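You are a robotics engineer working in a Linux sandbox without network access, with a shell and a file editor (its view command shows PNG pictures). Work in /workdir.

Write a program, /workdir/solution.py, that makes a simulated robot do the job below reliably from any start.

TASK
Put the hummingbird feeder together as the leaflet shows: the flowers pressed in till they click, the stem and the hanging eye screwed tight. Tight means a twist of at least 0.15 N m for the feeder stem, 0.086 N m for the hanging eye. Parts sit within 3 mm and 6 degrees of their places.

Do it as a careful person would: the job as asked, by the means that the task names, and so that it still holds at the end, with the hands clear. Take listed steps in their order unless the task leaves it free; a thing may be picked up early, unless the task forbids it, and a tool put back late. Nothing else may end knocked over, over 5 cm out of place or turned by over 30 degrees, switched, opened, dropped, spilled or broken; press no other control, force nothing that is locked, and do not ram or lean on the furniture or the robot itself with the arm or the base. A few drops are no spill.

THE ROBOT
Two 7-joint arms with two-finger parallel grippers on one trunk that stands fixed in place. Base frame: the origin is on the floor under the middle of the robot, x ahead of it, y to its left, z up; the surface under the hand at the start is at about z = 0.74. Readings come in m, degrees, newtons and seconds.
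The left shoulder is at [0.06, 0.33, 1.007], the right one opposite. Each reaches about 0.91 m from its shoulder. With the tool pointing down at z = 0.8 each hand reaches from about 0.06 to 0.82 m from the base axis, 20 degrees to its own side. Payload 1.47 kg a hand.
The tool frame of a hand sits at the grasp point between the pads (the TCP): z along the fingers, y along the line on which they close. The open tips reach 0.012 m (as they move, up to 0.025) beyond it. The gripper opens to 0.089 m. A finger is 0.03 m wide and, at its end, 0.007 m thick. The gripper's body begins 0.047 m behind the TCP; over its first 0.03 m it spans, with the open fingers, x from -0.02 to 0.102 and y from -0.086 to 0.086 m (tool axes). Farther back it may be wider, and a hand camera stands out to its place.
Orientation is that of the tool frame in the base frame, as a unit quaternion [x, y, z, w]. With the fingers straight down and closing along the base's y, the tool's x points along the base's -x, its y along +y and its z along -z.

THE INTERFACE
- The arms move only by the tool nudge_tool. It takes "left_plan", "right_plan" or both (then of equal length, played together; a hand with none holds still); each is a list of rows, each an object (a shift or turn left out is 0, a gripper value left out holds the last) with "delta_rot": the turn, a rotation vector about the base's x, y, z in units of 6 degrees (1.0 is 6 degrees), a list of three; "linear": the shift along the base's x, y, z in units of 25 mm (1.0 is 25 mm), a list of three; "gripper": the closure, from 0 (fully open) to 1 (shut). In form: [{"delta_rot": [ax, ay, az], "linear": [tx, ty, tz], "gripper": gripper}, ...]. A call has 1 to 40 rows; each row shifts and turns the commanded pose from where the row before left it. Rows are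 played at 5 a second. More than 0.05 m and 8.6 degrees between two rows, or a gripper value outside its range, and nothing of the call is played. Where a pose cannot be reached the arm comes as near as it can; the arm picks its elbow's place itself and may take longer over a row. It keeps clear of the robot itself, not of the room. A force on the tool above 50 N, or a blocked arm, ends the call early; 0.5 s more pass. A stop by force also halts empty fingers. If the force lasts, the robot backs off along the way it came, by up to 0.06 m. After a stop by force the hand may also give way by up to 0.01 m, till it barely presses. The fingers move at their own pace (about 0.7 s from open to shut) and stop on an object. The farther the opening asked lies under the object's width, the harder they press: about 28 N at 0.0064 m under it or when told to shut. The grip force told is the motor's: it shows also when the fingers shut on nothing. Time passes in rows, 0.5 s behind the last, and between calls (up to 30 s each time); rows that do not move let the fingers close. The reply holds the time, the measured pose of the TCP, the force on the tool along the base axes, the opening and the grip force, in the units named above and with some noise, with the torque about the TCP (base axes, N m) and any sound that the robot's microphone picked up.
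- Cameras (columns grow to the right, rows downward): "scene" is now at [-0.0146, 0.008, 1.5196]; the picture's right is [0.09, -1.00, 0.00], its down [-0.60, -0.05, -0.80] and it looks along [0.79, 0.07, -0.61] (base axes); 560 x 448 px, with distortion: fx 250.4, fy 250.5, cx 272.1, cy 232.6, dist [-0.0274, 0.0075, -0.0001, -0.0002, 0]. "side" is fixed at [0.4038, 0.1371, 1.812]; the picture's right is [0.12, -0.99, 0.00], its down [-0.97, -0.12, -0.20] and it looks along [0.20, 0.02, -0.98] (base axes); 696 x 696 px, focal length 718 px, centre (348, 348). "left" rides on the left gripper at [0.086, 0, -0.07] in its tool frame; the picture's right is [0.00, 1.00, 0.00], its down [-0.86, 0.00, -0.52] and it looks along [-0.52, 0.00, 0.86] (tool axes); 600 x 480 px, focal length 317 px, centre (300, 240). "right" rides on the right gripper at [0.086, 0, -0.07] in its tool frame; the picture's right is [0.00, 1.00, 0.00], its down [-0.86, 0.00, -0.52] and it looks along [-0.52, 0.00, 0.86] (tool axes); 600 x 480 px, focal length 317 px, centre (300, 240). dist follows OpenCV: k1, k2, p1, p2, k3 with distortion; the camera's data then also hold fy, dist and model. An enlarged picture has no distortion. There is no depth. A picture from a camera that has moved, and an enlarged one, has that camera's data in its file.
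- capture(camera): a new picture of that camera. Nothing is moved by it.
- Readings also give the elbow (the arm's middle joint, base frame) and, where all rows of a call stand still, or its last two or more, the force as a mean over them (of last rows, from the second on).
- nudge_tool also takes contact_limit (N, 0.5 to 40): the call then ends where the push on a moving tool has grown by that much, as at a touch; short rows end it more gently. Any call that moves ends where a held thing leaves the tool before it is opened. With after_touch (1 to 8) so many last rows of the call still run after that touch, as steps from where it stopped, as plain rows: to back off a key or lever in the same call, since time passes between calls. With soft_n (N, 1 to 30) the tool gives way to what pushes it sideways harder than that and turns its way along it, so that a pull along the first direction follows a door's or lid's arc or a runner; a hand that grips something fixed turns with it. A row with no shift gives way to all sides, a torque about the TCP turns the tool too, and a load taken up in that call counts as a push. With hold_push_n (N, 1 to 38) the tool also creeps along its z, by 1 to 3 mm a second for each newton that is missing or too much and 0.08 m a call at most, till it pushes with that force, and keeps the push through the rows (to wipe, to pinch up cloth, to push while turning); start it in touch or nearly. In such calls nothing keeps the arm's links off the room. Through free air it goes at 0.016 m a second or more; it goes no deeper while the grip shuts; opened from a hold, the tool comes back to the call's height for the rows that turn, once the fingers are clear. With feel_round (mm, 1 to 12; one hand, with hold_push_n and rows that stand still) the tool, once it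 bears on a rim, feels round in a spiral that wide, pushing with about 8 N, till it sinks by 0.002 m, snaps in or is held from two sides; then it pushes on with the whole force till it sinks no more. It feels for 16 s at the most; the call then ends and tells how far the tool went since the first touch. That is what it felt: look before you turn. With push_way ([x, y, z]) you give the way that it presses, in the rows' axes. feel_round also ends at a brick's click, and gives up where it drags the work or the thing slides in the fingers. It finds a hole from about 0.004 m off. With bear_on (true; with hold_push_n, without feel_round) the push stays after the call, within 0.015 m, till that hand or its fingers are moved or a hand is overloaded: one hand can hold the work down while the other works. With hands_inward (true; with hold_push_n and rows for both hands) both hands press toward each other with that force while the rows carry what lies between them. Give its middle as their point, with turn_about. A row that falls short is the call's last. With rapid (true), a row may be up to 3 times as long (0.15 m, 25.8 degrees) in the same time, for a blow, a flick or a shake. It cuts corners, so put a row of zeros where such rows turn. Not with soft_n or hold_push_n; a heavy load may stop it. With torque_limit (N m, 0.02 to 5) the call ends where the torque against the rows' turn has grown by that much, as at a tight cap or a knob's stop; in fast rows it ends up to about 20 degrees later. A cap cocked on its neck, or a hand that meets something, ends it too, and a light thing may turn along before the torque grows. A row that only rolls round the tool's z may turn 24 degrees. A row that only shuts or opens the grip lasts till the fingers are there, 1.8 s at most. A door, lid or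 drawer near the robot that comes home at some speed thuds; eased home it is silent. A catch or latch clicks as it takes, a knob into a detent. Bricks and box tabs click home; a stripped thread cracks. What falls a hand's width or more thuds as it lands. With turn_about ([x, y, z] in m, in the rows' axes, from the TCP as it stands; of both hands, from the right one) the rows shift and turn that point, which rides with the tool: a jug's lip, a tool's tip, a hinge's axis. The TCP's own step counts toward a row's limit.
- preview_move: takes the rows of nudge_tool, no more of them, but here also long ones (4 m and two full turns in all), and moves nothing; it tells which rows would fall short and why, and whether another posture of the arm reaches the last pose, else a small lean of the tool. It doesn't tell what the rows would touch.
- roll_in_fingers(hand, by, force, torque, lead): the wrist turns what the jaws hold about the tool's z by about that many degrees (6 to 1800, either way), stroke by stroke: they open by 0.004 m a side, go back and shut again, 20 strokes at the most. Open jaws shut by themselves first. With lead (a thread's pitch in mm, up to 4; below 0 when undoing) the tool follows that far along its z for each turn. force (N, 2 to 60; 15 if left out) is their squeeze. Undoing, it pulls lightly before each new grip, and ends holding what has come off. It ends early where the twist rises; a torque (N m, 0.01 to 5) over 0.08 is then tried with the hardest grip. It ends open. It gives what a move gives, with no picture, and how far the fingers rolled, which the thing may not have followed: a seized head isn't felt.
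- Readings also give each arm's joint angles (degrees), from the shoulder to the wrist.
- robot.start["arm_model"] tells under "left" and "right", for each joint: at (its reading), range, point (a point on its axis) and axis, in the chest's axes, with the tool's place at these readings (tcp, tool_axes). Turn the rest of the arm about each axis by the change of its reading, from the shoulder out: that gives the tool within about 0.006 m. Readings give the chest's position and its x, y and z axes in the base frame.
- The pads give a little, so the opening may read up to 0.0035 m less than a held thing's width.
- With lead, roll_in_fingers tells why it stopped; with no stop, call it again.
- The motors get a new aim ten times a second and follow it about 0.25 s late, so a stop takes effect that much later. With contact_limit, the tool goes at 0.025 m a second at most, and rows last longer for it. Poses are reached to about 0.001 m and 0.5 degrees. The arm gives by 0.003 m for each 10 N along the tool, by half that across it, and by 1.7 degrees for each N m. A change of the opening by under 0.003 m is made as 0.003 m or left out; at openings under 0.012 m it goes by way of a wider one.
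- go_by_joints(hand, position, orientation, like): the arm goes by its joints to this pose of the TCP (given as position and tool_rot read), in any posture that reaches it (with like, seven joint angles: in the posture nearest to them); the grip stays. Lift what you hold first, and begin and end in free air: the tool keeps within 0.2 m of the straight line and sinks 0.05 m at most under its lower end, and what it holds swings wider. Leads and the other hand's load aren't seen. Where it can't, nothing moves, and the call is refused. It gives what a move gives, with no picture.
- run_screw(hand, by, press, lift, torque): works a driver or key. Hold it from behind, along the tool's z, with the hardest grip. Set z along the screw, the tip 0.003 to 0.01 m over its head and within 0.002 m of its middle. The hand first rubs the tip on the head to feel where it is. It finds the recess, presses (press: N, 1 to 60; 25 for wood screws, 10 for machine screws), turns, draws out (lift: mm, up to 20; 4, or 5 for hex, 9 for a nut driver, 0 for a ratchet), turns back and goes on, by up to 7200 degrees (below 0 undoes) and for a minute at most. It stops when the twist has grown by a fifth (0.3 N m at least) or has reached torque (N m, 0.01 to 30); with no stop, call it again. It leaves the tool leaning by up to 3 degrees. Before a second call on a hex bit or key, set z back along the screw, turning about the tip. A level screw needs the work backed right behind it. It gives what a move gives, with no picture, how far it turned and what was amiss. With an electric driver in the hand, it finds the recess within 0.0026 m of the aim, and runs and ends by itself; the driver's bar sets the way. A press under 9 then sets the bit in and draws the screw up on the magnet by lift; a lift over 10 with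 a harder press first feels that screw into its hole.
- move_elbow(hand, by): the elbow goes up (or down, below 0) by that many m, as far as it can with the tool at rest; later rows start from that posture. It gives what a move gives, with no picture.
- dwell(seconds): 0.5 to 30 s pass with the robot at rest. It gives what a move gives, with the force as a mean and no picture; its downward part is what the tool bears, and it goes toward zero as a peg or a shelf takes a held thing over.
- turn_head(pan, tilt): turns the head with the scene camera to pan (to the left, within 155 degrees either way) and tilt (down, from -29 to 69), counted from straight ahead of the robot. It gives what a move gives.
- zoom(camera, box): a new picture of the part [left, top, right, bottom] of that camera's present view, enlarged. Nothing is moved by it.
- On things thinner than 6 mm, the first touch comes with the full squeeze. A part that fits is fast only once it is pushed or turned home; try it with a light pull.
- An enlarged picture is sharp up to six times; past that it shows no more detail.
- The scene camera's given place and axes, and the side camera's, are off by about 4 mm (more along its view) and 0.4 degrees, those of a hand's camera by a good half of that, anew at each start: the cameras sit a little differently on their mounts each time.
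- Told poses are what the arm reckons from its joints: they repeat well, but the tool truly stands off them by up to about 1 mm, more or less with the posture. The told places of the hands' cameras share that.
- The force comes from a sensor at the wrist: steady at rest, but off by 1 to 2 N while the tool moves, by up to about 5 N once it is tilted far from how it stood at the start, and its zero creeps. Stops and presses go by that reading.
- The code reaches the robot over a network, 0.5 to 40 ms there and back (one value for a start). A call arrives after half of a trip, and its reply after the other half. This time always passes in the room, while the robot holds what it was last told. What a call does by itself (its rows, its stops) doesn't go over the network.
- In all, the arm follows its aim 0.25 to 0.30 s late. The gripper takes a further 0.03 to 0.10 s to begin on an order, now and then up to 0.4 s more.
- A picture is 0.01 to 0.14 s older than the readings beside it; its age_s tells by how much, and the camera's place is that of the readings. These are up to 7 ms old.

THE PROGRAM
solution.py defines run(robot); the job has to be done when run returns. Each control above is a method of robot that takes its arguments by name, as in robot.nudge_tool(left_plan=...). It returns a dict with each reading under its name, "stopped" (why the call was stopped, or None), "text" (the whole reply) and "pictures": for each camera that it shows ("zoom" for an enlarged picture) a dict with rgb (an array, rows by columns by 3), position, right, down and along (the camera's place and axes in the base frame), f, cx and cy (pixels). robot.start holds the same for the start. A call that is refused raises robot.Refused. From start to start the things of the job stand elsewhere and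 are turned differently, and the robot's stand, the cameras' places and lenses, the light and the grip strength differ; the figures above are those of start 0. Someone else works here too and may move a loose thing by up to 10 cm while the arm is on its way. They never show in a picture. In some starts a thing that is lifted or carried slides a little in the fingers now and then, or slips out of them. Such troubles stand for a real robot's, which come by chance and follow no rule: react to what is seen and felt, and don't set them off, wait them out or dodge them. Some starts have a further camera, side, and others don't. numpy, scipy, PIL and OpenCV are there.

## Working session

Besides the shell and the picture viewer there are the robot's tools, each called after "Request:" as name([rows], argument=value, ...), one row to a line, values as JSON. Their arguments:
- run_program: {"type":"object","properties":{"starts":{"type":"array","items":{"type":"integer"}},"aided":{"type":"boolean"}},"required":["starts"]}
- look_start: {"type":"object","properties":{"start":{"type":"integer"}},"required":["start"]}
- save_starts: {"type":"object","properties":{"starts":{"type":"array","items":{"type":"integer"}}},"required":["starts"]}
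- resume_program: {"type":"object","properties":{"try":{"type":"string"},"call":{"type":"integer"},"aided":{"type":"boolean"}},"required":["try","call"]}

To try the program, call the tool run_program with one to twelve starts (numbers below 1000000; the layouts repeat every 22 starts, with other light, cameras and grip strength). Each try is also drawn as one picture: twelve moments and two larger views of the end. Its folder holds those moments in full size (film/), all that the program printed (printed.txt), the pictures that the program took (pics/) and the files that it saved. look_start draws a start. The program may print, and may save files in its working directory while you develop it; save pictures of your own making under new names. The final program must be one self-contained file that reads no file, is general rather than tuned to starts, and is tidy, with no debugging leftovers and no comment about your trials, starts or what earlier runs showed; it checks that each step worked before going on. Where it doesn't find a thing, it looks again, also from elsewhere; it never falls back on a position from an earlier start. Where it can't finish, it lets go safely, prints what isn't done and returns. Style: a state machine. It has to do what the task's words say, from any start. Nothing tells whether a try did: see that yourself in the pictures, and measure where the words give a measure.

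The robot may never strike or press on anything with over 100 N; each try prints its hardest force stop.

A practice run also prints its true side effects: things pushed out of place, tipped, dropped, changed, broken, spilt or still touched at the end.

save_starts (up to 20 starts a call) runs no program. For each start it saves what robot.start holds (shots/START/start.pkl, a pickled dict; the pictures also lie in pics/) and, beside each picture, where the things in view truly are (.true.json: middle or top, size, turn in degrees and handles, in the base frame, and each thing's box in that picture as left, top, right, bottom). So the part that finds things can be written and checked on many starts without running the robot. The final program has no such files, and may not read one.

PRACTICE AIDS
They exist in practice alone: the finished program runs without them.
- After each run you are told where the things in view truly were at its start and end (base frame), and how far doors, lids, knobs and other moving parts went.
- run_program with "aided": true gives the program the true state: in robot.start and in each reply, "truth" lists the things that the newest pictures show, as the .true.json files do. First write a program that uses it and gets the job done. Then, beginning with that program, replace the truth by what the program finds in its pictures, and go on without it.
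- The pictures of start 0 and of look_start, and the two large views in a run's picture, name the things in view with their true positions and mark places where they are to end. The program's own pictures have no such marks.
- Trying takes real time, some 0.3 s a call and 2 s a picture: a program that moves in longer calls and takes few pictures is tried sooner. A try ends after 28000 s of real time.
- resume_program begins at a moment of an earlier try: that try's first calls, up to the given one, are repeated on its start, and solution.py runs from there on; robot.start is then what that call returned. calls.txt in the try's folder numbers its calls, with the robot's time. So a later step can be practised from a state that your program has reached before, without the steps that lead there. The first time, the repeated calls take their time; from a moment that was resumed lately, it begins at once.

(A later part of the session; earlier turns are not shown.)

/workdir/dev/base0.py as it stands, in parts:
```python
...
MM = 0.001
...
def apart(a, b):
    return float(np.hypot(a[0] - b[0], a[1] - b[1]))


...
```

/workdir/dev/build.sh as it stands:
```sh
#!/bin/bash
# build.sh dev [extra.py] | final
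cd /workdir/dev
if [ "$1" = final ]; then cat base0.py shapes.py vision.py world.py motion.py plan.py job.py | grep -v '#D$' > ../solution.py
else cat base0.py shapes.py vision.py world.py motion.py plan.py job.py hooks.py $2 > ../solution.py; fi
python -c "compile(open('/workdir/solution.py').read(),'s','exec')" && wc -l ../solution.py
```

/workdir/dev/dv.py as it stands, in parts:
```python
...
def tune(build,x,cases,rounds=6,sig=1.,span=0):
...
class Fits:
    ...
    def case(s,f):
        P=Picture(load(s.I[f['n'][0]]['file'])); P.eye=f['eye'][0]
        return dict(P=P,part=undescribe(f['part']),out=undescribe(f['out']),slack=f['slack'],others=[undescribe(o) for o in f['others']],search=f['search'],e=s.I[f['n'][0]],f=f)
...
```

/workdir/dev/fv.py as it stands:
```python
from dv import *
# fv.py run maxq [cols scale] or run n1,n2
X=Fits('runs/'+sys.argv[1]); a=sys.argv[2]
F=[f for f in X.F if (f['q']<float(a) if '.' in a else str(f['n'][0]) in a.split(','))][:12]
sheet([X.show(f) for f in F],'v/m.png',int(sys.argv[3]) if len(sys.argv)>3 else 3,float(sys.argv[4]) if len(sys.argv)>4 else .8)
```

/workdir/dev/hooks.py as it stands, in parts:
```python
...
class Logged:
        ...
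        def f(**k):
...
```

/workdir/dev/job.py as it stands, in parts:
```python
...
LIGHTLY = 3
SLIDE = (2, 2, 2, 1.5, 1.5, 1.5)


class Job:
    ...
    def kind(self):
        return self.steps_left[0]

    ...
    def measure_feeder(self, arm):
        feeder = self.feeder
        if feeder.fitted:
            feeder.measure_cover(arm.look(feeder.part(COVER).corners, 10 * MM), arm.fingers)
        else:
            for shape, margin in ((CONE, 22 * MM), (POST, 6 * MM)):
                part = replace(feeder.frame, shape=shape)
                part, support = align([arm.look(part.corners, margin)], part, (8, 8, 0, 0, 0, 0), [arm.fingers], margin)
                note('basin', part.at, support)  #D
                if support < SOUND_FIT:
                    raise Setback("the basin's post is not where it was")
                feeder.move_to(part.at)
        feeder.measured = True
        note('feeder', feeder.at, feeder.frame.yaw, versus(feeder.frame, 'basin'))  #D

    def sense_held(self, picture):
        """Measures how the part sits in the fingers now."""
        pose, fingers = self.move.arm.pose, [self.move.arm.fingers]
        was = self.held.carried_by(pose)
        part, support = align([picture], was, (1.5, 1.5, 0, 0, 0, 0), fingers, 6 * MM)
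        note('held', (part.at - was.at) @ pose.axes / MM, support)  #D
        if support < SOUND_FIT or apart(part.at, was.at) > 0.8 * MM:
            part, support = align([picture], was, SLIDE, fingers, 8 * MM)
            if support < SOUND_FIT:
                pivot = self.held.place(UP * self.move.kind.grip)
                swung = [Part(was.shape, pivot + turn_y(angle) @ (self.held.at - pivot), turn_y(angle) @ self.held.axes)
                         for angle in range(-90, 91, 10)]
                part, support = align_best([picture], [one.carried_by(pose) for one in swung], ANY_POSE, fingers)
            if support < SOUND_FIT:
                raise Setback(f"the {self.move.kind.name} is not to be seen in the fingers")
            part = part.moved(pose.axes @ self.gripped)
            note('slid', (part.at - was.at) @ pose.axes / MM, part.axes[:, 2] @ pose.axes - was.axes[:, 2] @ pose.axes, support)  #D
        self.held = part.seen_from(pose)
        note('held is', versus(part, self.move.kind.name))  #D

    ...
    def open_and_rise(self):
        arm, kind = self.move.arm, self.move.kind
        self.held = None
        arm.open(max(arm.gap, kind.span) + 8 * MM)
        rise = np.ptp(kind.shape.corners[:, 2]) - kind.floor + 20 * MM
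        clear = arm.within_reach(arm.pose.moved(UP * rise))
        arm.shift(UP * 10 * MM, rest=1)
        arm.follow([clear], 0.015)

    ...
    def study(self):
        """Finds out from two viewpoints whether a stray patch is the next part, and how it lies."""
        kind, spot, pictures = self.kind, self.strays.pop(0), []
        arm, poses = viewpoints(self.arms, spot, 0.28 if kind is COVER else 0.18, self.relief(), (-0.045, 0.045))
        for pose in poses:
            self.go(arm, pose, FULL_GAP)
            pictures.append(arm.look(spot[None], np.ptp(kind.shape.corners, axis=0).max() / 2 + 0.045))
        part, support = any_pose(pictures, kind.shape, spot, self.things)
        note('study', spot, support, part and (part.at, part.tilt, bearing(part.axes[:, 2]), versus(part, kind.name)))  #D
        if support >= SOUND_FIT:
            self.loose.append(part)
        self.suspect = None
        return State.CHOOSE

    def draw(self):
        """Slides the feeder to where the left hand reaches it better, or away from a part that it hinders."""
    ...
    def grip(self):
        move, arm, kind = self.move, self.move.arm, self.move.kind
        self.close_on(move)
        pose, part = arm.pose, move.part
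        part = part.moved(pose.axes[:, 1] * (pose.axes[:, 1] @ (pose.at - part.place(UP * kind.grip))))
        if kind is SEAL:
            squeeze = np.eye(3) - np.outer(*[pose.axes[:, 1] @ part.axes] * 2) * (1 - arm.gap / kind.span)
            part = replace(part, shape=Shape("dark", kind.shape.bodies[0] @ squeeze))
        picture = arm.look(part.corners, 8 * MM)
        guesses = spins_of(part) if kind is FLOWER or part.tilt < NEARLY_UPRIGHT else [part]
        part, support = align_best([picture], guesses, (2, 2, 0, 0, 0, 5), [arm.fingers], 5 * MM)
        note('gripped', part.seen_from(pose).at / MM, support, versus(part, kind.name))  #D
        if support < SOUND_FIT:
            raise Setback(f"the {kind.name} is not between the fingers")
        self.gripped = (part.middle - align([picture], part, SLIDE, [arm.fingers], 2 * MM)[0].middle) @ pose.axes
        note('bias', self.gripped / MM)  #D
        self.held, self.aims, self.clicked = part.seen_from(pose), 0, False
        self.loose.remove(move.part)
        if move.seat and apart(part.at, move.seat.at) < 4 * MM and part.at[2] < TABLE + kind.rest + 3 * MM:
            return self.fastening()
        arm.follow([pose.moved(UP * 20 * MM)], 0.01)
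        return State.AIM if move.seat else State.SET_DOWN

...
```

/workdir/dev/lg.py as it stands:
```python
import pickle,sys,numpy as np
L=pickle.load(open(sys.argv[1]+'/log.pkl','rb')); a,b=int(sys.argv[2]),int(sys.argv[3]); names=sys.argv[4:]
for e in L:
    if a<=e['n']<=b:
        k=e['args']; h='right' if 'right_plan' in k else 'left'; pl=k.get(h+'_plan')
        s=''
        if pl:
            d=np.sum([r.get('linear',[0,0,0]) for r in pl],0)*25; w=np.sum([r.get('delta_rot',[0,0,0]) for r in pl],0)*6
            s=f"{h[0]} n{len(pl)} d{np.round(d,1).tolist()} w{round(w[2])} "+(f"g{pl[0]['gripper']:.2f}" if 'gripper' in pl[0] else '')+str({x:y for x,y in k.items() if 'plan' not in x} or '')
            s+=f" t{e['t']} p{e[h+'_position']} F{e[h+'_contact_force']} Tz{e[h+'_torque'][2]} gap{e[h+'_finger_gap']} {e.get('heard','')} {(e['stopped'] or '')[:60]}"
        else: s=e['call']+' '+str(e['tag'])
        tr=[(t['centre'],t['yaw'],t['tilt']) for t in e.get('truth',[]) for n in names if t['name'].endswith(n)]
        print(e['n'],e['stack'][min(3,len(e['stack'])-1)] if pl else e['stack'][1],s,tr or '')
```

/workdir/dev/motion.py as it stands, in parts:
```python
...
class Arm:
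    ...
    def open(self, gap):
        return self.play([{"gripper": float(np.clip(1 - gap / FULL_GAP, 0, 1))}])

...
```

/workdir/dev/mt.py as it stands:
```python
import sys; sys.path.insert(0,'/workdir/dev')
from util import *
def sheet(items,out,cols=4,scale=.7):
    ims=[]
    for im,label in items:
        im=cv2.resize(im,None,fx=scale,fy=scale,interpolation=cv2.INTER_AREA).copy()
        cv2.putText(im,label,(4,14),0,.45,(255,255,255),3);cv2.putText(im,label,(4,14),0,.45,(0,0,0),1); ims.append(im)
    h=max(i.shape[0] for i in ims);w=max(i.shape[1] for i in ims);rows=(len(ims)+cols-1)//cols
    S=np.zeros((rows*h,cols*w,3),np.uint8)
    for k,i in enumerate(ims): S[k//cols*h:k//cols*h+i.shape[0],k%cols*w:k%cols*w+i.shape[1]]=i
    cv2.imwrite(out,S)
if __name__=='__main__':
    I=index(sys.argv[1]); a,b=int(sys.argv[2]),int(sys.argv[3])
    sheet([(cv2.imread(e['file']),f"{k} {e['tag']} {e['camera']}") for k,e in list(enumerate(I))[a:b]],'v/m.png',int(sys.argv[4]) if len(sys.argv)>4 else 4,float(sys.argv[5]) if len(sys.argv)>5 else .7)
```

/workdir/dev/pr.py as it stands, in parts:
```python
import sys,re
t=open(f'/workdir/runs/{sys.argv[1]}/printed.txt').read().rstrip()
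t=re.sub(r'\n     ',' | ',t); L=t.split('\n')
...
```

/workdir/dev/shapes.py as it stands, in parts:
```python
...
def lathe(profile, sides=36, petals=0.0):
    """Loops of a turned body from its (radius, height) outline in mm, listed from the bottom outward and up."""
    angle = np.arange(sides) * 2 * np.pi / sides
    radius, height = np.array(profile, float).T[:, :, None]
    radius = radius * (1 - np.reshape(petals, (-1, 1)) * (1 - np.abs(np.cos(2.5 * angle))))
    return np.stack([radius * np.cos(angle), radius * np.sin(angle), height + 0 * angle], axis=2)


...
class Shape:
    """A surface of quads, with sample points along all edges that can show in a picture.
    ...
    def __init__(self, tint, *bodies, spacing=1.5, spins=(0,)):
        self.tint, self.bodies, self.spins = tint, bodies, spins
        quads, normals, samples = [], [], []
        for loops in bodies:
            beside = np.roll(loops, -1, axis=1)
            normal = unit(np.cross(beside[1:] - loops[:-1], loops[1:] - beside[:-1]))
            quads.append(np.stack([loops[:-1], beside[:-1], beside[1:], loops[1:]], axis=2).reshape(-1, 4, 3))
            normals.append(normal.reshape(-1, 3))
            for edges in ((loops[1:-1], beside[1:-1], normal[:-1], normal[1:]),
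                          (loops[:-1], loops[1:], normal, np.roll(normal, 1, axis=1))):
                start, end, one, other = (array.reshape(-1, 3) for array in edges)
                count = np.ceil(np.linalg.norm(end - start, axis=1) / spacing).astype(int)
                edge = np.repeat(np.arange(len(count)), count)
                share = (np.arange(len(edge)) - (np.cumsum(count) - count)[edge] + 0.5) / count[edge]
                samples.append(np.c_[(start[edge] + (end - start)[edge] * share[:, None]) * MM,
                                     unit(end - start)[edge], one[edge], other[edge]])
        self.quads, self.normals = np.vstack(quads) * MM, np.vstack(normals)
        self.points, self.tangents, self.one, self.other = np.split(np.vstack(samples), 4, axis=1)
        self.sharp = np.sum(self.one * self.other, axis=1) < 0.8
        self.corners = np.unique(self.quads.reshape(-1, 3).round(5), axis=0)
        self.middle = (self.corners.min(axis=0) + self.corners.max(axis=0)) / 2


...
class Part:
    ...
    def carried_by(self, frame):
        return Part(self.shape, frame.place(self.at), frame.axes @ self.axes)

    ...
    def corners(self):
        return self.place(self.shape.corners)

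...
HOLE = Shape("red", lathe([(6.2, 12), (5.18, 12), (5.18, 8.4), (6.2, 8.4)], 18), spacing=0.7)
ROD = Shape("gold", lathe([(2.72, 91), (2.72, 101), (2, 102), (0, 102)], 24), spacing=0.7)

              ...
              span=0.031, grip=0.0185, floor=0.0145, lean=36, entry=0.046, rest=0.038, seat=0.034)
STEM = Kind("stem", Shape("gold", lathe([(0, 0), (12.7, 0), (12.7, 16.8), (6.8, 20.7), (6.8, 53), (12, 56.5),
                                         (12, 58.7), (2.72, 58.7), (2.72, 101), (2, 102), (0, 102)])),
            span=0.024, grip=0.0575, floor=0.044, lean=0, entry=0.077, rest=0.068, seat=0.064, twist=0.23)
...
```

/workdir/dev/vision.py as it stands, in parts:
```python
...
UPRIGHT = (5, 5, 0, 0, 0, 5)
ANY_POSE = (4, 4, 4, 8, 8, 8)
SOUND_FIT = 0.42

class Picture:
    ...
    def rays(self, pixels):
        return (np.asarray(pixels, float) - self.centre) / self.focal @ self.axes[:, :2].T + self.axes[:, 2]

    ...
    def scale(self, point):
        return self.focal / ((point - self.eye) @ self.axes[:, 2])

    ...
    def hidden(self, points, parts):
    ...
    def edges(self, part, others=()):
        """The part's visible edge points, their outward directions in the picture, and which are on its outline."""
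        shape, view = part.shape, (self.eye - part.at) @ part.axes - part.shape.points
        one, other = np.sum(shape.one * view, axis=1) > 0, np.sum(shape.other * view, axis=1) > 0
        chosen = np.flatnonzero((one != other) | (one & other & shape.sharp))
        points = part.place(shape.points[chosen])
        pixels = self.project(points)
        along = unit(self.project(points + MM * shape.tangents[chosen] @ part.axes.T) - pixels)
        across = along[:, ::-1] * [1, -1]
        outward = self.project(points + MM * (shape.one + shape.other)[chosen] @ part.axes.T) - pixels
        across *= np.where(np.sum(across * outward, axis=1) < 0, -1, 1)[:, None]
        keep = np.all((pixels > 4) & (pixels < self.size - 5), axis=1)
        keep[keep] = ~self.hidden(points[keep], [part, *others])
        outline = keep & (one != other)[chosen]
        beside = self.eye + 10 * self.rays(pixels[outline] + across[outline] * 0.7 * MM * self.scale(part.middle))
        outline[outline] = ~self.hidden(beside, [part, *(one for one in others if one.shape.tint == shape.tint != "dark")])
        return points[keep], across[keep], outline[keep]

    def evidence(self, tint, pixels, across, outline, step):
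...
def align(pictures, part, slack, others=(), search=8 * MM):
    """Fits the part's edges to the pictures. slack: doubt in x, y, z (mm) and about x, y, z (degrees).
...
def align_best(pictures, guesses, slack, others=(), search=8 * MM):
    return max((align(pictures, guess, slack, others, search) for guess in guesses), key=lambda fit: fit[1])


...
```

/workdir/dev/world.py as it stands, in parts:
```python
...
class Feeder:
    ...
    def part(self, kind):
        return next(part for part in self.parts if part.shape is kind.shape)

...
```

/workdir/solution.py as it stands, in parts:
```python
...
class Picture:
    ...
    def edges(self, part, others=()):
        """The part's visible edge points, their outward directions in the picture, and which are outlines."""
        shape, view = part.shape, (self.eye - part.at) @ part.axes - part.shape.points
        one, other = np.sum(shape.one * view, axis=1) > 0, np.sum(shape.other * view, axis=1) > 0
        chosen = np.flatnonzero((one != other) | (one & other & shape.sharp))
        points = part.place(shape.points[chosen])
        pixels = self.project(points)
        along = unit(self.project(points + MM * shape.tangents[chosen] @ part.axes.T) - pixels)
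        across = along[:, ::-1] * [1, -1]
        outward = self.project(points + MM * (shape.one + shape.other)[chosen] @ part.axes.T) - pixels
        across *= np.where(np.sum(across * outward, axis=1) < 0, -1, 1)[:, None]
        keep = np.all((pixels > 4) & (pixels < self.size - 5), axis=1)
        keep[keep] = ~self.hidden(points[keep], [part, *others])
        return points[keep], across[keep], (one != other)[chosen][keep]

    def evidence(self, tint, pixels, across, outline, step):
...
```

```bash
cd /workdir; python - <<'E'
s=open('dev/vision.py').read()
s=s.replace('''        outline = keep & (one != other)[chosen]
        beside = self.eye + 10 * self.rays(pixels[outline] + across[outline] * 0.7 * MM * self.scale(part.middle))
        outline[outline] = ~self.hidden(beside, [part, *(one for one in others if one.shape.tint == shape.tint != "dark")])
        return points[keep], across[keep], outline[keep]
''','''        return points[keep], across[keep], (one != other)[chosen][keep]
''').replace("and which are on its outline.","and which are outlines.").replace("SOUND_FIT = 0.42","SOUND_FIT, GOOD_FIT = 0.3, 0.45")
open('dev/vision.py','w').write(s)
s=open('dev/job.py').read()
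s=s.replace("if support < SOUND_FIT or apart(part.at, was.at) > 0.8 * MM:","if support < GOOD_FIT or apart(part.at, was.at) > 0.8 * MM:")
s=s.replace("""            if support < SOUND_FIT:
                pivot =""","""            if support < GOOD_FIT:
                pivot =""").replace("""                part, support = align_best([picture], [one.carried_by(pose) for one in swung], ANY_POSE, fingers)
""","""                part, support = max((part, support), align_best([picture], [one.carried_by(pose) for one in swung],
                                                                ANY_POSE, fingers), key=itemgetter(1))
""").replace("""        if support >= SOUND_FIT:
            self.loose.append(part)""","""        if support >= GOOD_FIT:
            self.loose.append(part)""")
open('dev/job.py','w').write(s)
E
cat > dev/t13.py <<'E'
from dv import *
X=Fits('runs/019_start0'); cases=[X.case(f) for f in X.F if f['name']=='stem']
for c in cases: c['part']=c['out']; c['search']=.002
mk=lambda x,_:Shape('gold',lathe([(0,0),(x[0],0),(x[0],x[1]),(6.8,20.7),(6.8,53),(x[2],56.5),(x[2],58.7),(x[3],58.7),(x[3],90),(x[4],90.5),(x[4],x[5]),(x[6],102),(0,102)]))
x=tune(mk,[12.9,16.8,12,2.72,3.05,101,2],cases,6,.5,.001)
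sheet([(draw(c['P'],[c['fit']],c['others']),'%.2f'%c['q']) for c in cases[:3]],'v/m.png',3,1)
E
python dev/t13.py
```

```text
0 q 0.50 [ 12.94  16.81  12.01   2.72   3.03 101.     1.99]
1 q 0.53 [ 12.97  16.8   12.02   2.73   3.01 101.     1.99]
2 q 0.55 [ 12.99  16.77  12.03   2.73   3.01 101.     1.98]
3 q 0.56 [ 13.02  16.76  12.03   2.74   3.   101.     1.98]
4 q 0.56 [ 13.03  16.75  12.03   2.74   3.   101.     1.97]
5 q 0.56 [ 13.05  16.73  12.03   2.74   3.   101.     1.97]
sd [0.02 0.14 0.02 0.02 0.01 0.16 0.02]
```

View /workdir/v/m.png

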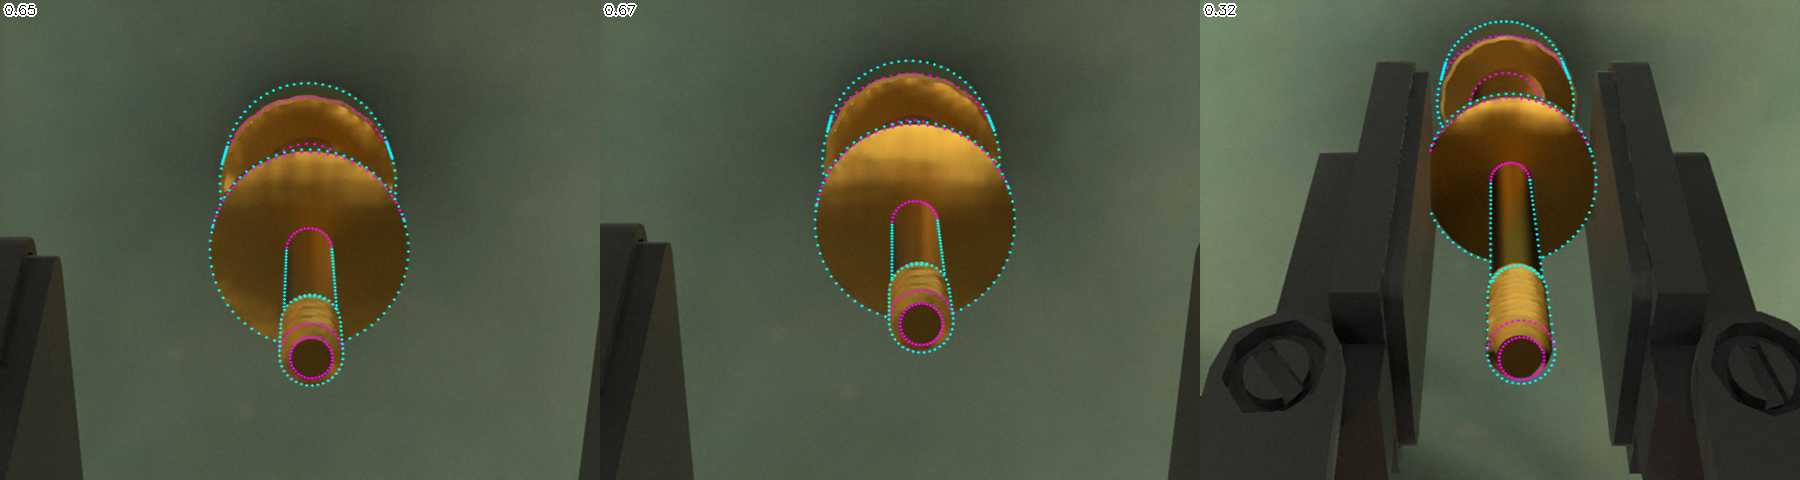

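```bash
cd /workdir; python - <<'E'
s=open('dev/shapes.py').read()
s=s.replace('''lathe([(0, 0), (12.7, 0), (12.7, 16.8), (6.8, 20.7), (6.8, 53), (12, 56.5),
                                         (12, 58.7), (2.72, 58.7), (2.72, 101), (2, 102), (0, 102)])),''','''lathe([(0, 0), (13, 0), (13, 16.8), (6.8, 20.7), (6.8, 53), (12, 56.5),
                                         (12, 58.7), (2.74, 58.7), (2.74, 90), *THREAD])),''')
s=s.replace('ROD = Shape("gold", lathe([(2.72, 91), (2.72, 101), (2, 102), (0, 102)], 24), spacing=0.7)','THREAD = [(2.97, 90.5), (2.97, 101), (2, 102), (0, 102)]\nROD = Shape("gold", lathe(THREAD, 24), spacing=0.7)')
s=s.replace('''        self.middle = (self''','''        self.height = float(np.ptp(self.corners[:, 2]))
        self.middle = (self''')
open('dev/shapes.py','w').write(s)
s=open('dev/job.py').read()
s=s.replace("part, support = align_best([picture], guesses, (2, 2, 0, 0, 0, 5), [arm.fingers], 5 * MM)","part, support = align_best([picture], guesses, snug(part), [arm.fingers], 5 * MM)")
s=s.replace("align([picture], was, (1.5, 1.5, 0, 0, 0, 0), fingers, 6 * MM)","align([picture], was, snug(was), fingers, 6 * MM)")
s=s.replace("SLIDE = (2, 2, 2, 1.5, 1.5, 1.5)\n","")
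s=s.replace("np.ptp(kind.shape.corners[:, 2])","kind.shape.height")
open('dev/job.py','w').write(s)
s=open('dev/vision.py').read()
s=s.replace("ANY_POSE = ","SLIDE = (2, 2, 2, 1.5, 1.5, 1.5)\nANY_POSE = ")
s+='''

def snug(part):
    """The doubt about a part that has not slid in the fingers; a tall one may sway a little."""
    sway = 10 * part.shape.height
    return 2, 2, 0, sway, sway, 5
'''
open('dev/vision.py','w').write(s)
E
dev/build.sh dev
```

```text
1573 ../solution.py
```

Request:
run_program(starts=[0,6], aided=true)

```text
start 0: the program ran to its end; ended at 908 s after 625 calls; force stops 0; side effects: none; picture: runs/020_start0/film.png
truly, at the start (base frame, m): feeder basin middle [0.663, 0.133, 0.778], turned -88.0 degrees; feeder cover middle [0.654, 0.436, 0.755], turned -80.0 degrees; ant moat middle [0.813, -0.096, 0.753], turned -86.0 degrees; moat seal middle [0.705, -0.142, 0.744], turned -108.0 degrees; feeder flower middle [0.565, -0.013, 0.757], turned -83.0 degrees; feeder flower middle [0.573, -0.077, 0.757], turned -83.0 degrees; feeder flower middle [0.58, -0.14, 0.757], turned -83.0 degrees; feeder flower middle [0.629, -0.006, 0.757], turned -83.0 degrees; feeder flower middle [0.636, -0.069, 0.757], turned -83.0 degrees; feeder flower middle [0.644, -0.133, 0.757], turned -83.0 degrees; feeder stem middle [0.804, 0.016, 0.791], turned -55.0 degrees; hanging eye middle [0.814, -0.166, 0.764], turned -123.0 degrees; flower block middle [0.605, -0.073, 0.749], turned -83.0 degrees
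truly, at the end (base frame, m): feeder basin middle [0.637, 0.36, 0.778], turned -141.0 degrees; feeder cover middle [0.637, 0.36, 0.789], turned -162.0 degrees; ant moat middle [0.637, 0.36, 0.876], turned -97.0 degrees; moat seal middle [0.638, 0.36, 0.89], turned 39.0 degrees; feeder flower middle [0.679, 0.323, 0.785], turned -103.0 degrees; feeder flower middle [0.649, 0.415, 0.785], turned -113.0 degrees; feeder flower middle [0.626, 0.306, 0.785], turned -175.0 degrees; feeder flower middle [0.596, 0.398, 0.785], turned 9.0 degrees; feeder flower middle [0.584, 0.343, 0.785], turned -35.0 degrees; feeder flower middle [0.691, 0.378, 0.785], turned -51.0 degrees; feeder stem middle [0.637, 0.36, 0.855], turned -17.0 degrees; hanging eye middle [0.814, -0.166, 0.764], turned -123.0 degrees

start 6: the program ran to its end; ended at 644 s after 477 calls; force stops 0; side effects: none; picture: runs/020_start6/film.png
truly, at the start (base frame, m): feeder basin middle [0.665, 0.165, 0.778], turned -84.0 degrees; feeder cover middle [0.736, 0.403, 0.755], turned -94.0 degrees; ant moat middle [0.767, -0.103, 0.753], turned -90.0 degrees; moat seal middle [0.655, -0.216, 0.744], turned -97.0 degrees; feeder flower middle [0.588, 0.015, 0.757], turned -98.0 degrees; feeder flower middle [0.58, -0.048, 0.757], turned -98.0 degrees; feeder flower middle [0.571, -0.111, 0.757], turned -98.0 degrees; feeder flower middle [0.652, 0.007, 0.757], turned -98.0 degrees; feeder flower middle [0.643, -0.057, 0.757], turned -98.0 degrees; feeder flower middle [0.634, -0.12, 0.757], turned -98.0 degrees; feeder stem middle [0.82, -0.004, 0.791], turned -89.0 degrees; hanging eye middle [0.763, -0.238, 0.764], turned -116.0 degrees; flower block middle [0.611, -0.052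, 0.749], turned -98.0 degrees
truly, at the end (base frame, m): feeder basin middle [0.658, 0.163, 0.778], turned -145.0 degrees; feeder cover middle [0.657, 0.164, 0.789], turned -177.0 degrees; ant moat middle [0.658, 0.164, 0.876], turned -68.0 degrees; moat seal middle [0.655, -0.217, 0.744], turned -101.0 degrees; feeder flower middle [0.687, 0.117, 0.785], turned -142.0 degrees; feeder flower middle [0.627, 0.211, 0.785], turned -126.0 degrees; feeder flower middle [0.601, 0.161, 0.785], turned 160.0 degrees; feeder flower middle [0.713, 0.166, 0.785], turned 174.0 degrees; feeder flower middle [0.631, 0.114, 0.785], turned -115.0 degrees; feeder flower middle [0.683, 0.214, 0.785], turned 152.0 degrees; feeder stem middle [0.658, 0.163, 0.855], turned -54.0 degrees; hanging eye middle [0.763, -0.238, 0.764], turned -116.0 degrees
```

```bash
cd /workdir; cat > dev/ps.py <<'E'
# ps.py RUN fromstep [max]: compact log from the k-th successful CHECK on
import sys,re
t=open(f'/workdir/runs/{sys.argv[1]}/printed.txt').read().rstrip()
t=re.sub(r'\n     ',' | ',t); L=t.split('\n'); k=int(sys.argv[2]); out=[]; c=0
for i,l in enumerate(L):
    if c>=k and not (l.startswith(('SURVEY','RECOVER','RELEASE','LOCATE')) and '([' not in l):
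        l=re.sub(r' t=\d+','',l); l=re.sub(r' tilt 0/0','',l); l=re.sub(r'\| stroke ([\d.]+) [^|]*False ',r's\1 ',l); out.append(l[:int(sys.argv[4]) if len(sys.argv)>4 else 400])
    if l.startswith('CHECK') and not L[i+1].startswith('Setback'): c+=1
print('\n'.join(out[:int(sys.argv[3]) if len(sys.argv)>3 else None])); print(len(out),'lines')
E
python dev/ps.py 020_start0 7 46; python dev/ps.py 020_start6 7 32
```

```text
CHOOSE n=215 | move stem left <[0.8016 0.0185 0.8130] y-23 l24> <[0.7331 0.2954 0.8130] y-3 l24> False
APPROACH n=216 | look [-3.78 0.06 0.00] 0.601 vs[0.1 -0.1 -0.0]
GRIP n=218 | gap 0.024 [27.80] [-0.30 0.30 0.30] | gripped [-23.08 -0.79 68.85] 0.544 vs[0.2 0.2 -0.1] | bias [0.011 0.015 -0.015]
SET_DOWN n=227 | held [-0.34 -0.08 -0.15] 0.612 | held is vs[-0.6 0.4 -0.3 tilt 1/1] | set down [0.86 -0.24 0.07]
CHOOSE n=237 | move stem left <[0.7452 0.2963 0.8089] y-3 l0> <[0.6635 0.1326 0.8729] y72 l0> True
APPROACH n=238 | look [-3.67 -1.87 0.00] 0.775 vs[0.5 -0.6 -0.0]
GRIP n=241 | gap 0.023 [27.80] [0.20 0.20 0.30] | gripped [-0.38 0.37 68.90] 0.728 vs[0.3 -0.7 -0.1 tilt 1/0] | bias [-0.39 0.01 0.41]
AIM n=254 | held [-0.69 -0.48 0.00] 0.763 | slid [-0.59 -0.49 -0.11] [0.003 -0.002 0.000] 0.762 | held is vs[-1.0 -1.0 0.1] | target [0.88 0.24 0.00] 0.594
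INSERT n=256 | down [0.000 0.000 0.000] -0.282 [-0.20 0.00 -0.10] True None
SCREW n=261 s180.0 s360.3 s540.5 s720.9 s900.9 s1081.0 | stroke 1131.1 [0.6661 0.1339 0.8723] [-0.1000 0.3000 0.8000] [-0.020 -0.040 -0.070] True | twists (0.180 0.190 0.280) [1.20 -0.30 14.70]
CHECK n=319 | feeder [0.6619 0.1327 0.7400] 20.9 vs[0.9 0.7 -0.0] | check [-0.16 -0.26 1.13] 0.616
CHOOSE n=324 | move ant moat right <[0.8147 -0.1004 0.7789] y47 l24> <[0.6593 0.1307 0.9019] y38 l24> True
APPROACH n=325 | look [-4.92 2.09 -0.00] 0.801 vs[-1.0 0.0 -0.0]
GRIP n=331 | gap 0.054 [27.60] [0.80 -0.10 2.60] | gripped [-13.17 0.33 37.14] 0.769 vs[-0.9 0.0 -0.0] | bias [0.65 0.00 -0.61]
AIM n=340 | held [-0.22 0.16 -0.10] 0.577 | held is vs[-0.5 -0.2 -0.2] | target [-2.62 -0.88 -0.00] 0.538
INSERT n=342 | down [0.000 0.000 0.000] -0.189 [0.30 0.30 1.20] True None
CHECK n=351 | feeder [0.6594 0.1320 0.7400] 21.0 vs[-1.6 -0.0 -0.0] | check [-0.23 0.26 -0.79] 0.527
SURVEY n=353 | stock 2 0.873 ([0.5552 0.1066 0.7840] [0.6313 0.0479 0.7680] [0.5666 0.1790 0.7980])
CHOOSE n=356 | move seal right <[0.7045 -0.1437 0.7687] y1 l8> <[0.5432 0.0536 0.7687] y38 l8> False
APPROACH n=357 | look [-2.84 1.58 -0.00] 0.804 vs[-1.1 -0.1 -0.0]
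GRIP n=360 | gap 0.017 [0.000] [0.40 0.60 0.50] | gripped [0.62 0.05 29.47] 0.020 vs[-47.8 -22.3 -0.0]
Setback in GRIP: the seal is not between the fingers
SURVEY n=369 | stock 2 0.890 ([0.5553 0.1063 0.7840] [0.6042 0.0464 0.7980] [0.5665 0.1789 0.7980] [0.8586 0.3938 0.7520])
SURVEY n=375 | stock 2 0.885 ([0.5583 0.1049 0.7800] [0.6037 0.0457 0.7980] [0.5659 0.1784 0.7980])
CHOOSE n=378 | move seal right <[0.7545 -0.1221 0.7687] y17 l8> <[0.5432 0.0536 0.7687] y38 l8> False
APPROACH n=379 | look [-4.08 1.63 0.00] 0.802 vs[-1.4 0.1 0.0]
GRIP n=382 | gap 0.019 [4.20] [0.20 0.40 0.60] | gripped [-1.80 0.58 28.91] 0.516 vs[-1.5 -0.1 -0.0] | bias [-2.38 -0.01 2.49]
SET_DOWN n=391 | held [-0.37 -0.34 -0.05] 0.525 | held is vs[-1.7 -1.7 0.0 tilt 1/1] | set down [-0.50 -0.02 -0.49]
SURVEY n=398 | stock 2 0.768 ([0.5563 0.1057 0.7820] [0.6035 0.0457 0.7980] [0.5655 0.1776 0.7980] [0.8580 0.3951 0.7520])
CHOOSE n=401 | move seal left <[0.5462 0.0539 0.7670] y-135 l0> <[0.6620 0.1324 0.9130] y-18 l0> True
APPROACH n=402 | look [-0.49 1.09 0.00] 0.882 vs[-0.3 -1.1 0.0]
GRIP n=405 | gap 0.019 [4.00] [0.20 0.40 -0.10] | gripped [0.32 -0.57 27.30] 0.685 vs[0.1 -0.8 -0.0] | bias [-1.52 0.06 1.70]
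AIM n=412 | held [-1.10 0.58 0.01] 0.843 | slid [-1.90 0.64 1.01] [-0.024 -0.004 0.000] 0.882 | held is vs[-0.5 -0.5 -0.8 tilt 1/0] | target [-0.22 -0.43 0.00] 0.821
INSERT n=414 | down [0.000 0.000 0.000] 11.1 [-0.10 0.40 0.40] True None | down [0.000 0.000 0.000] 11.0 [0.10 0.30 0.10] True None
AIM n=421 | held [-0.29 0.06 0.01] 0.069 | slid [-0.47 0.07 -3.46] [0.27 0.00 0.03] 0.539 | held is vs[0.8 -0.4 4.1 tilt 16/26] | target [-0.40 0.06 0.00] 0.768
INSERT n=423 | down [0.000 0.000 0.000] 1.806 [-0.40 0.20 0.40] True None
CHECK n=428 | feeder [0.6604 0.1329 0.7400] 17.0 vs[0.4 -0.1 -0.0] | check [-1.46 -0.07 2.41] 0.119
Setback in CHECK: the seal is not in its seat
SURVEY n=433 | stock 2 0.647 ([0.5548 0.1068 0.7820] [0.5655 0.1795 0.7980] [0.6021 0.0463 0.7980])
SURVEY n=439 | stock 2 0.657 ([0.5572 0.1073 0.7780] [0.5643 0.1790 0.7980] [0.6015 0.0459 0.7980])
CHOOSE n=442 | move seal left <[0.8265 0.1617 0.7707] y-42 l24> <[0.7408 0.2799 0.7707] y-4 l24> False
APPROACH n=443 | look [-1.48 -10.66 -0.00] 0.000 vs[164.4 18.6 -146.0]
Setback in APPROACH: the seal is not as it was seen
SURVEY n=449 | stock 1 0.882 ([0.8259 0.1620 0.7435] [0.5571 0.1076 0.7780] [0.5644 0.1789 0.7980] [0.6015 0.0457 0.7980])
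SURVEY n=455 | stock 1 0.886 ([0.8270 0.1625 0.7435] [0.5549 0.1072 0.7820] [0.6022 0.0463 0.7980] [0.5657 0.1798 0.7980] [0.8582 0.3931 0.7520])
CHOOSE n=458
120 lines
CHOOSE n=226 | move stem left <[0.8080 0.0003 0.8131] y-24 l28> <[0.7317 0.3251 0.8131] y-0 l28> False
APPROACH n=227 | look [3.29 -1.81 -0.00] 0.664 vs[-1.1 -0.9 -0.0]
GRIP n=229 | gap 0.024 [28.20] [-1.10 0.30 1.50] | gripped [-27.84 0.51 68.23] 0.558 vs[-1.3 -1.2 -0.1 tilt 1/0] | bias [0.29 -0.02 -0.30]
SET_DOWN n=237 | held [0.18 -0.17 0.10] 0.681 | held is vs[-0.3 -1.6 0.3 tilt 1/1] | set down [0.42 0.64 0.00]
CHOOSE n=247 | move stem left <[0.7427 0.3247 0.8089] y-0 l0> <[0.6628 0.1632 0.8729] y75 l0> True
APPROACH n=248 | look [-1.47 1.25 -0.00] 0.801 vs[0.2 -0.0 -0.0]
GRIP n=251 | gap 0.024 [28.00] [-0.40 0.40 0.10] | gripped [-0.39 0.34 69.59] 0.733 vs[0.1 -1.0 -0.2 tilt 1/1] | bias [0.46 -0.03 -0.48]
AIM n=261 | held [-0.50 -0.39 0.00] 0.737 | held is vs[-1.2 0.2 0.1 tilt 1/0] | target [0.32 2.27 0.00] 0.703
INSERT n=263 | down [0.000 0.000 0.000] -0.389 [0.00 0.00 0.50] True None
SCREW n=270 s180.1 s360.3 s540.2 s720.3 s900.5 s1080.7 | stroke 1136.6 [0.6648 0.1657 0.8727] [-1.30 2.00 0.70] [-0.12 -0.10 0.00] True | twists (0.030 0.080 0.140 0.150 0.200 0.240) [1.90 -0.60 13.20]
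CHECK n=327 | feeder [0.6573 0.1638 0.7400] 1.980 vs[-0.7 0.8 -0.0] | check [0.13 -0.60 -0.85] 0.631
CHOOSE n=332 | move ant moat right <[0.7565 -0.1006 0.7785] y18 l20> <[0.6537 0.1608 0.9015] y40 l20> True
APPROACH n=333 | look [5.90 -5.24 -0.00] 0.847 vs[-0.3 -1.4 -0.0]
CHOOSE n=339 | move ant moat right <[0.7624 -0.1058 0.7785] y18 l20> <[0.6537 0.1608 0.9015] y40 l20> True
APPROACH n=340 | look [0.085 -0.040 0.000] 0.922 vs[-0.2 -1.5 -0.0]
GRIP n=342 | gap 0.054 [28.00] [-0.60 0.20 3.30] | gripped [-8.83 0.10 38.28] 0.823 vs[0.2 -1.6 -0.0] | bias [0.14 0.00 -0.15]
AIM n=346 | held [-0.08 -0.32 -0.03] 0.864 | held is vs[1.2 -1.2 -0.4] | target [1.29 -1.75 -0.00] 0.703
INSERT n=348 | down [0.000 0.000 0.000] -0.287 [-0.60 0.50 1.70] True None
CHECK n=353 | feeder [0.6579 0.1625 0.7400] -1.018 vs[-0.1 -0.5 -0.0] | check [0.46 -0.11 -0.98] 0.702
SURVEY n=355 | stock 2 0.829 ([0.5521 0.1404 0.7840] [0.5924 0.0823 0.7980] [0.5701 0.2181 0.7980] [0.5544 0.1918 0.7980])
CHOOSE n=358 | move seal right <[0.6510 -0.2109 0.7670] y11 l0> <[0.5450 0.0550 0.7670] y8 l0> False
APPROACH n=359 | look [4.23 -6.74 -0.00] 0.802 vs[0.2 -1.6 -0.0]
CHOOSE n=362 | move seal right <[0.6552 -0.2176 0.7670] y11 l0> <[0.5450 0.0550 0.7670] y8 l-0> False
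APPROACH n=363 | look [0.33 0.01 0.00] 0.814 vs[0.5 -1.6 -0.0]
GRIP n=365 | gap 0.018 [2.80] [0.30 -0.50 1.30] | gripped [-0.66 0.06 26.69] 0.294 vs[0.0 -1.3 -0.0]
Setback in GRIP: the seal is not between the fingers
SURVEY n=371 | stock 2 0.818 ([0.5521 0.1404 0.7840] [0.5926 0.0823 0.7980] [0.5698 0.2178 0.7980] [0.5544 0.1920 0.7980])
SURVEY n=377 | stock 2 0.827 ([0.5519 0.1409 0.7820] [0.5907 0.0817 0.7980] [0.5684 0.2176 0.7980] [0.5522 0.1906 0.7980])
CHOOSE n=380 | move seal right <[0.6496 -0.2108 0.7670] y11 l0> <[0.5300 -0.1550 0.7670] y20 l0> False
APPROACH n=381 | look [5.69 -6.38 -0.00] 0.812 vs[0.3 -1.2 -0.0]
CHOOSE n=384 | move seal right <[0.6553 -0.2172 0.7670] y11 l0> <[0.5300 -0.1550 0.7670] y20 l-0> False
APPROACH n=385 | look [-0.10 -0.36 0.00] 0.814 vs[0.2 -1.5 -0.0]
59 lines
```

```bash
cd /workdir; grep -h -A3 '^seal' runs/013_start*/printed.txt | grep -v staged | cut -c1-110 | head -40; python dev/fv.py 020_start0 391,412,414,423,433 3 .8; python dev/lg.py runs/020_start0 415 421 | cut -c1-220
```

```text
seal right grip 53 4 0.0159 [0.2 0.2 1. ] None [  9.2  64.    5.6  51.9  -2.4  60.8 -40.2]
seal left grip -46 0 0.0165 [-0.3 -0.4  0.6] None [ 38.5  56.6  12.8  65.8 -12.2  58.6   5.4]
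  down [0.3 0.4 0.8]  the force on the tool changed by as muc [-0.1 -0.6  1.2] call 339
  -> {'kind': 'seal', 'at': array([0.706, 0.162, 0.886]), 'yaw': -145.0, 'tilt': 0} [0.706 0.162 0.885]
eye right grip 17 4 0.0336 [-0.8  0.4 -0.2] None [  9.3  58.2  -3.7  59.2   4.4  58.8 -12.1]
--
seal right grip 11 0 0.0152 [ 0.4 -0.2 -0.1] None [ 9.8 58.7  2.  60.8 -2.  60.2  0.7]
seal left grip 3 0 0.016 [ 0.  -0.3 -0.7] None [  9.8  39.5  20.4  98.4 -18.4  45.8  41.7]
  down [-0.4 -0.3 19.2] the force on the tool changed by as much [-0.2 -0.4 -0.6] call 315
  -> {'kind': 'seal', 'at': array([0.708, 0.156, 0.886]), 'yaw': -67.0, 'tilt': 0} [0.708 0.156 0.885]
eye right grip 14 12 0.0335 [ 0.  -0.1 -0.4] None [13.7 63.2 -0.1 52.7  0.  51.8 -0.1]
--
seal right grip 9 4 0.0163 [ 0.4  0.7 -0.6] None [ 8.2 63.9  2.  52.3 -2.2 59.5  1. ]
seal left grip -33 0 0.0167 [-0.6  0.4  0. ] None [ 21.2  35.3  13.  103.7 -10.7  42.1   6.8]
  down [-0.6 -0.5 18.6] the force on the tool changed by as much [-0.6  0.4 -0.3] call 330
  -> {'kind': 'seal', 'at': array([0.697, 0.139, 0.886]), 'yaw': -41.0, 'tilt': 0} [0.697 0.139 0.885]
eye right grip -17 52 0.0337 [-0.3  0.   1.4] None [ 26.8  80.5 -28.9  41.3 -21.2  22.8  66.3]
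415 insert l n4 d[13.9, -3.9, -8.4] w0  t572.3 p[0.6635, 0.1309, 0.9385] F[-0.2, 0.1, -0.5] Tz0.01 gap0.0192   
416 settle l n2 d[0.4, 0.2, -0.2] w0  t573.2 p[0.6645, 0.1314, 0.9385] F[-0.3, 0.2, -0.5] Tz0.01 gap0.0192   
417 settle l n2 d[-0.3, -0.1, -0.2] w0  t574.2 p[0.6636, 0.1311, 0.9379] F[0.1, 0.1, -0.2] Tz0.02 gap0.0192   
418 settle l n2 d[0.3, 0.1, 0.2] w0  t575.2 p[0.664, 0.1311, 0.9381] F[-0.5, 0.0, -0.3] Tz0.01 gap0.0192   
419 insert l n12 d[0.0, 0.0, -29.8] w0 {'contact_limit': 3} t577.1 p[0.6636, 0.1314, 0.9254] F[-0.1, 0.4, 0.4] Tz0.02 gap0.0196  stopped in row 7 (left hand): the force on the tool changed  
420 insert l n7 d[0.0, 0.0, -17.1] w0 {'contact_limit': 6} t578.3 p[0.6636, 0.1314, 0.9253] F[0.1, 0.3, 0.1] Tz0.01 gap0.0196  stopped in row 3 (left hand): the force on the tool changed  
421 insert l n3 d[0.0, 0.0, 13.0] w0  t579.4 p[0.6644, 0.131, 0.9385] F[0.3, 0.6, -0.5] Tz0.0 gap0.0196   
```

View /workdir/v/m.png

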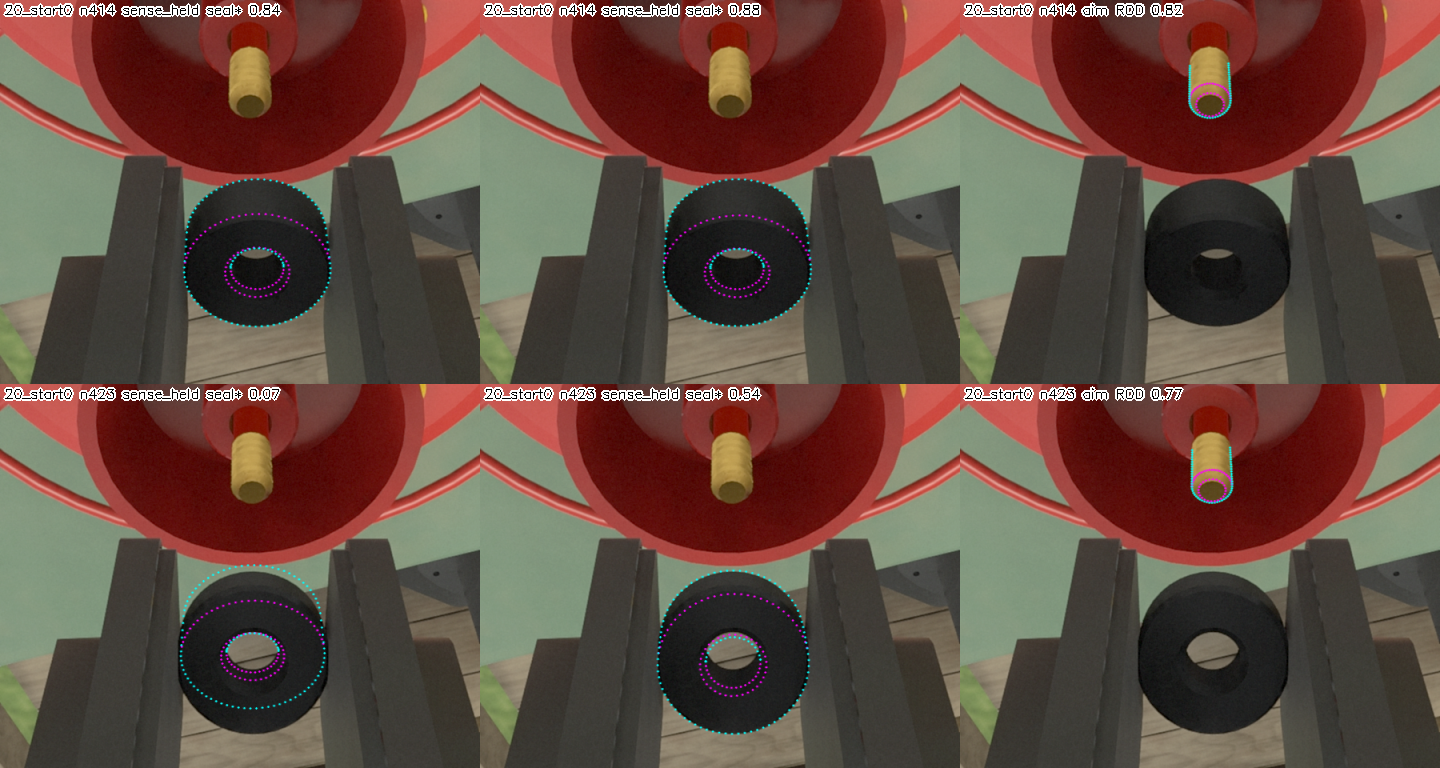

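```bash
cd /workdir; grep -H SLID runs/01[23]_start*/printed.txt | cut -c6-120; grep -h -o 'held \[[^|]*' runs/020*/printed.txt runs/019*/printed.txt | head -0; grep -H -B1 -A1 ' slid ' runs/019*/printed.txt runs/020*/printed.txt | cut -c6-130 | sed 's/printed.txt//'; python dev/fv.py 020_start6 0.45 3 .7
```

```text
012_start1/printed.txt:SLID stem [0.2 0.5 2. ] 1 0.0235 223
012_start6/printed.txt:SLID stem [0.4 0.2 0.2] 2 0.0236 203
012_start8/printed.txt:SLID stem [-0.8  0.7 -0.1] 2 0.0235 182
012_start8/printed.txt:SLID stem [-1.6 -0.8  0.6] 1 0.0235 198
013_start2/printed.txt:SLID cover [-1.1 -0.2  1.5] 1 0.0292 44
013_start3/printed.txt:SLID flower [-1.6  0.   0.9] 1 0.0296 144
013_start5/printed.txt:SLID flower [0.5 0.2 0.8] 2 0.0296 129
013_start9/printed.txt:SLID flower [2.9 0.6 0.6] 2 0.0297 123
019_start0/-     held [0.93 0.68 -0.07] 0.772
019_start0/:     slid [1.41 0.72 -0.51] [-0.000 -0.004 0.000] 0.784
019_start0/-     held is vs[0.8 -1.9 0.1 tilt 0/0]

019_start0/-     held [-0.60 -0.59 -0.18] 0.627
019_start0/:     slid [0.40 -0.59 -1.01] [-0.010 -0.004 -0.003] 0.609
019_start0/-     held is vs[0.1 -0.1 1.0 tilt 1/0]

019_start1/-     held [3.97 0.67 0.01] 0.152
019_start1/:     slid [-7.05 0.42 -0.29] [-0.050 0.005 0.001] 0.839
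019_start1/-     held is vs[1.2 -1.0 1.0 tilt 3/3]

019_start1/-     held [-1.27 0.30 -0.18] 0.744
019_start1/:     slid [-0.18 0.43 -0.78] [-0.031 -0.009 -0.004] 0.800
019_start1/-     held is vs[-0.4 -2.0 1.6 tilt 2/1]

020_start0/-     held [-1.04 -0.05 -0.00] 0.770
020_start0/:     slid [-1.29 -0.07 0.28] [-0.004 0.001 0.000] 0.784
020_start0/-     held is vs[-0.8 -0.7 0.1 tilt 1/0]

020_start0/-     held [-0.35 -0.90 -0.02] 0.675
020_start0/:     slid [0.04 -0.90 -0.29] [-0.011 -0.003 -0.001] 0.701
020_start0/-     held is vs[-0.2 0.1 0.3 tilt 1/0]

020_start0/-     held [-0.94 -0.73 -0.13] 0.644
020_start0/:     slid [-0.15 -0.81 -0.92] [-0.012 0.000 -0.002] 0.646
020_start0/-     held is vs[-0.6 0.5 0.3 tilt 1/0]

020_start0/-     held [-0.69 -0.48 0.00] 0.763
020_start0/:     slid [-0.59 -0.49 -0.11] [0.003 -0.002 0.000] 0.762
020_start0/-     held is vs[-1.0 -1.0 0.1 tilt 0/0]

020_start0/-     held [-1.10 0.58 0.01] 0.843
020_start0/:     slid [-1.90 0.64 1.01] [-0.024 -0.004 0.000] 0.882
020_start0/-     held is vs[-0.5 -0.5 -0.8 tilt 1/0]

020_start0/-     held [-0.29 0.06 0.01] 0.069
020_start0/:     slid [-0.47 0.07 -3.46] [0.27 0.00 0.03] 0.539
020_start0/-     held is vs[0.8 -0.4 4.1 tilt 16/26]

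020_start6/-     held [0.84 0.33 -0.01] 0.848
020_start6/:     slid [0.48 0.30 0.37] [-0.001 0.002 0.000] 0.855
020_start6/-     held is vs[-0.1 -1.8 0.0 tilt 0/0]
```

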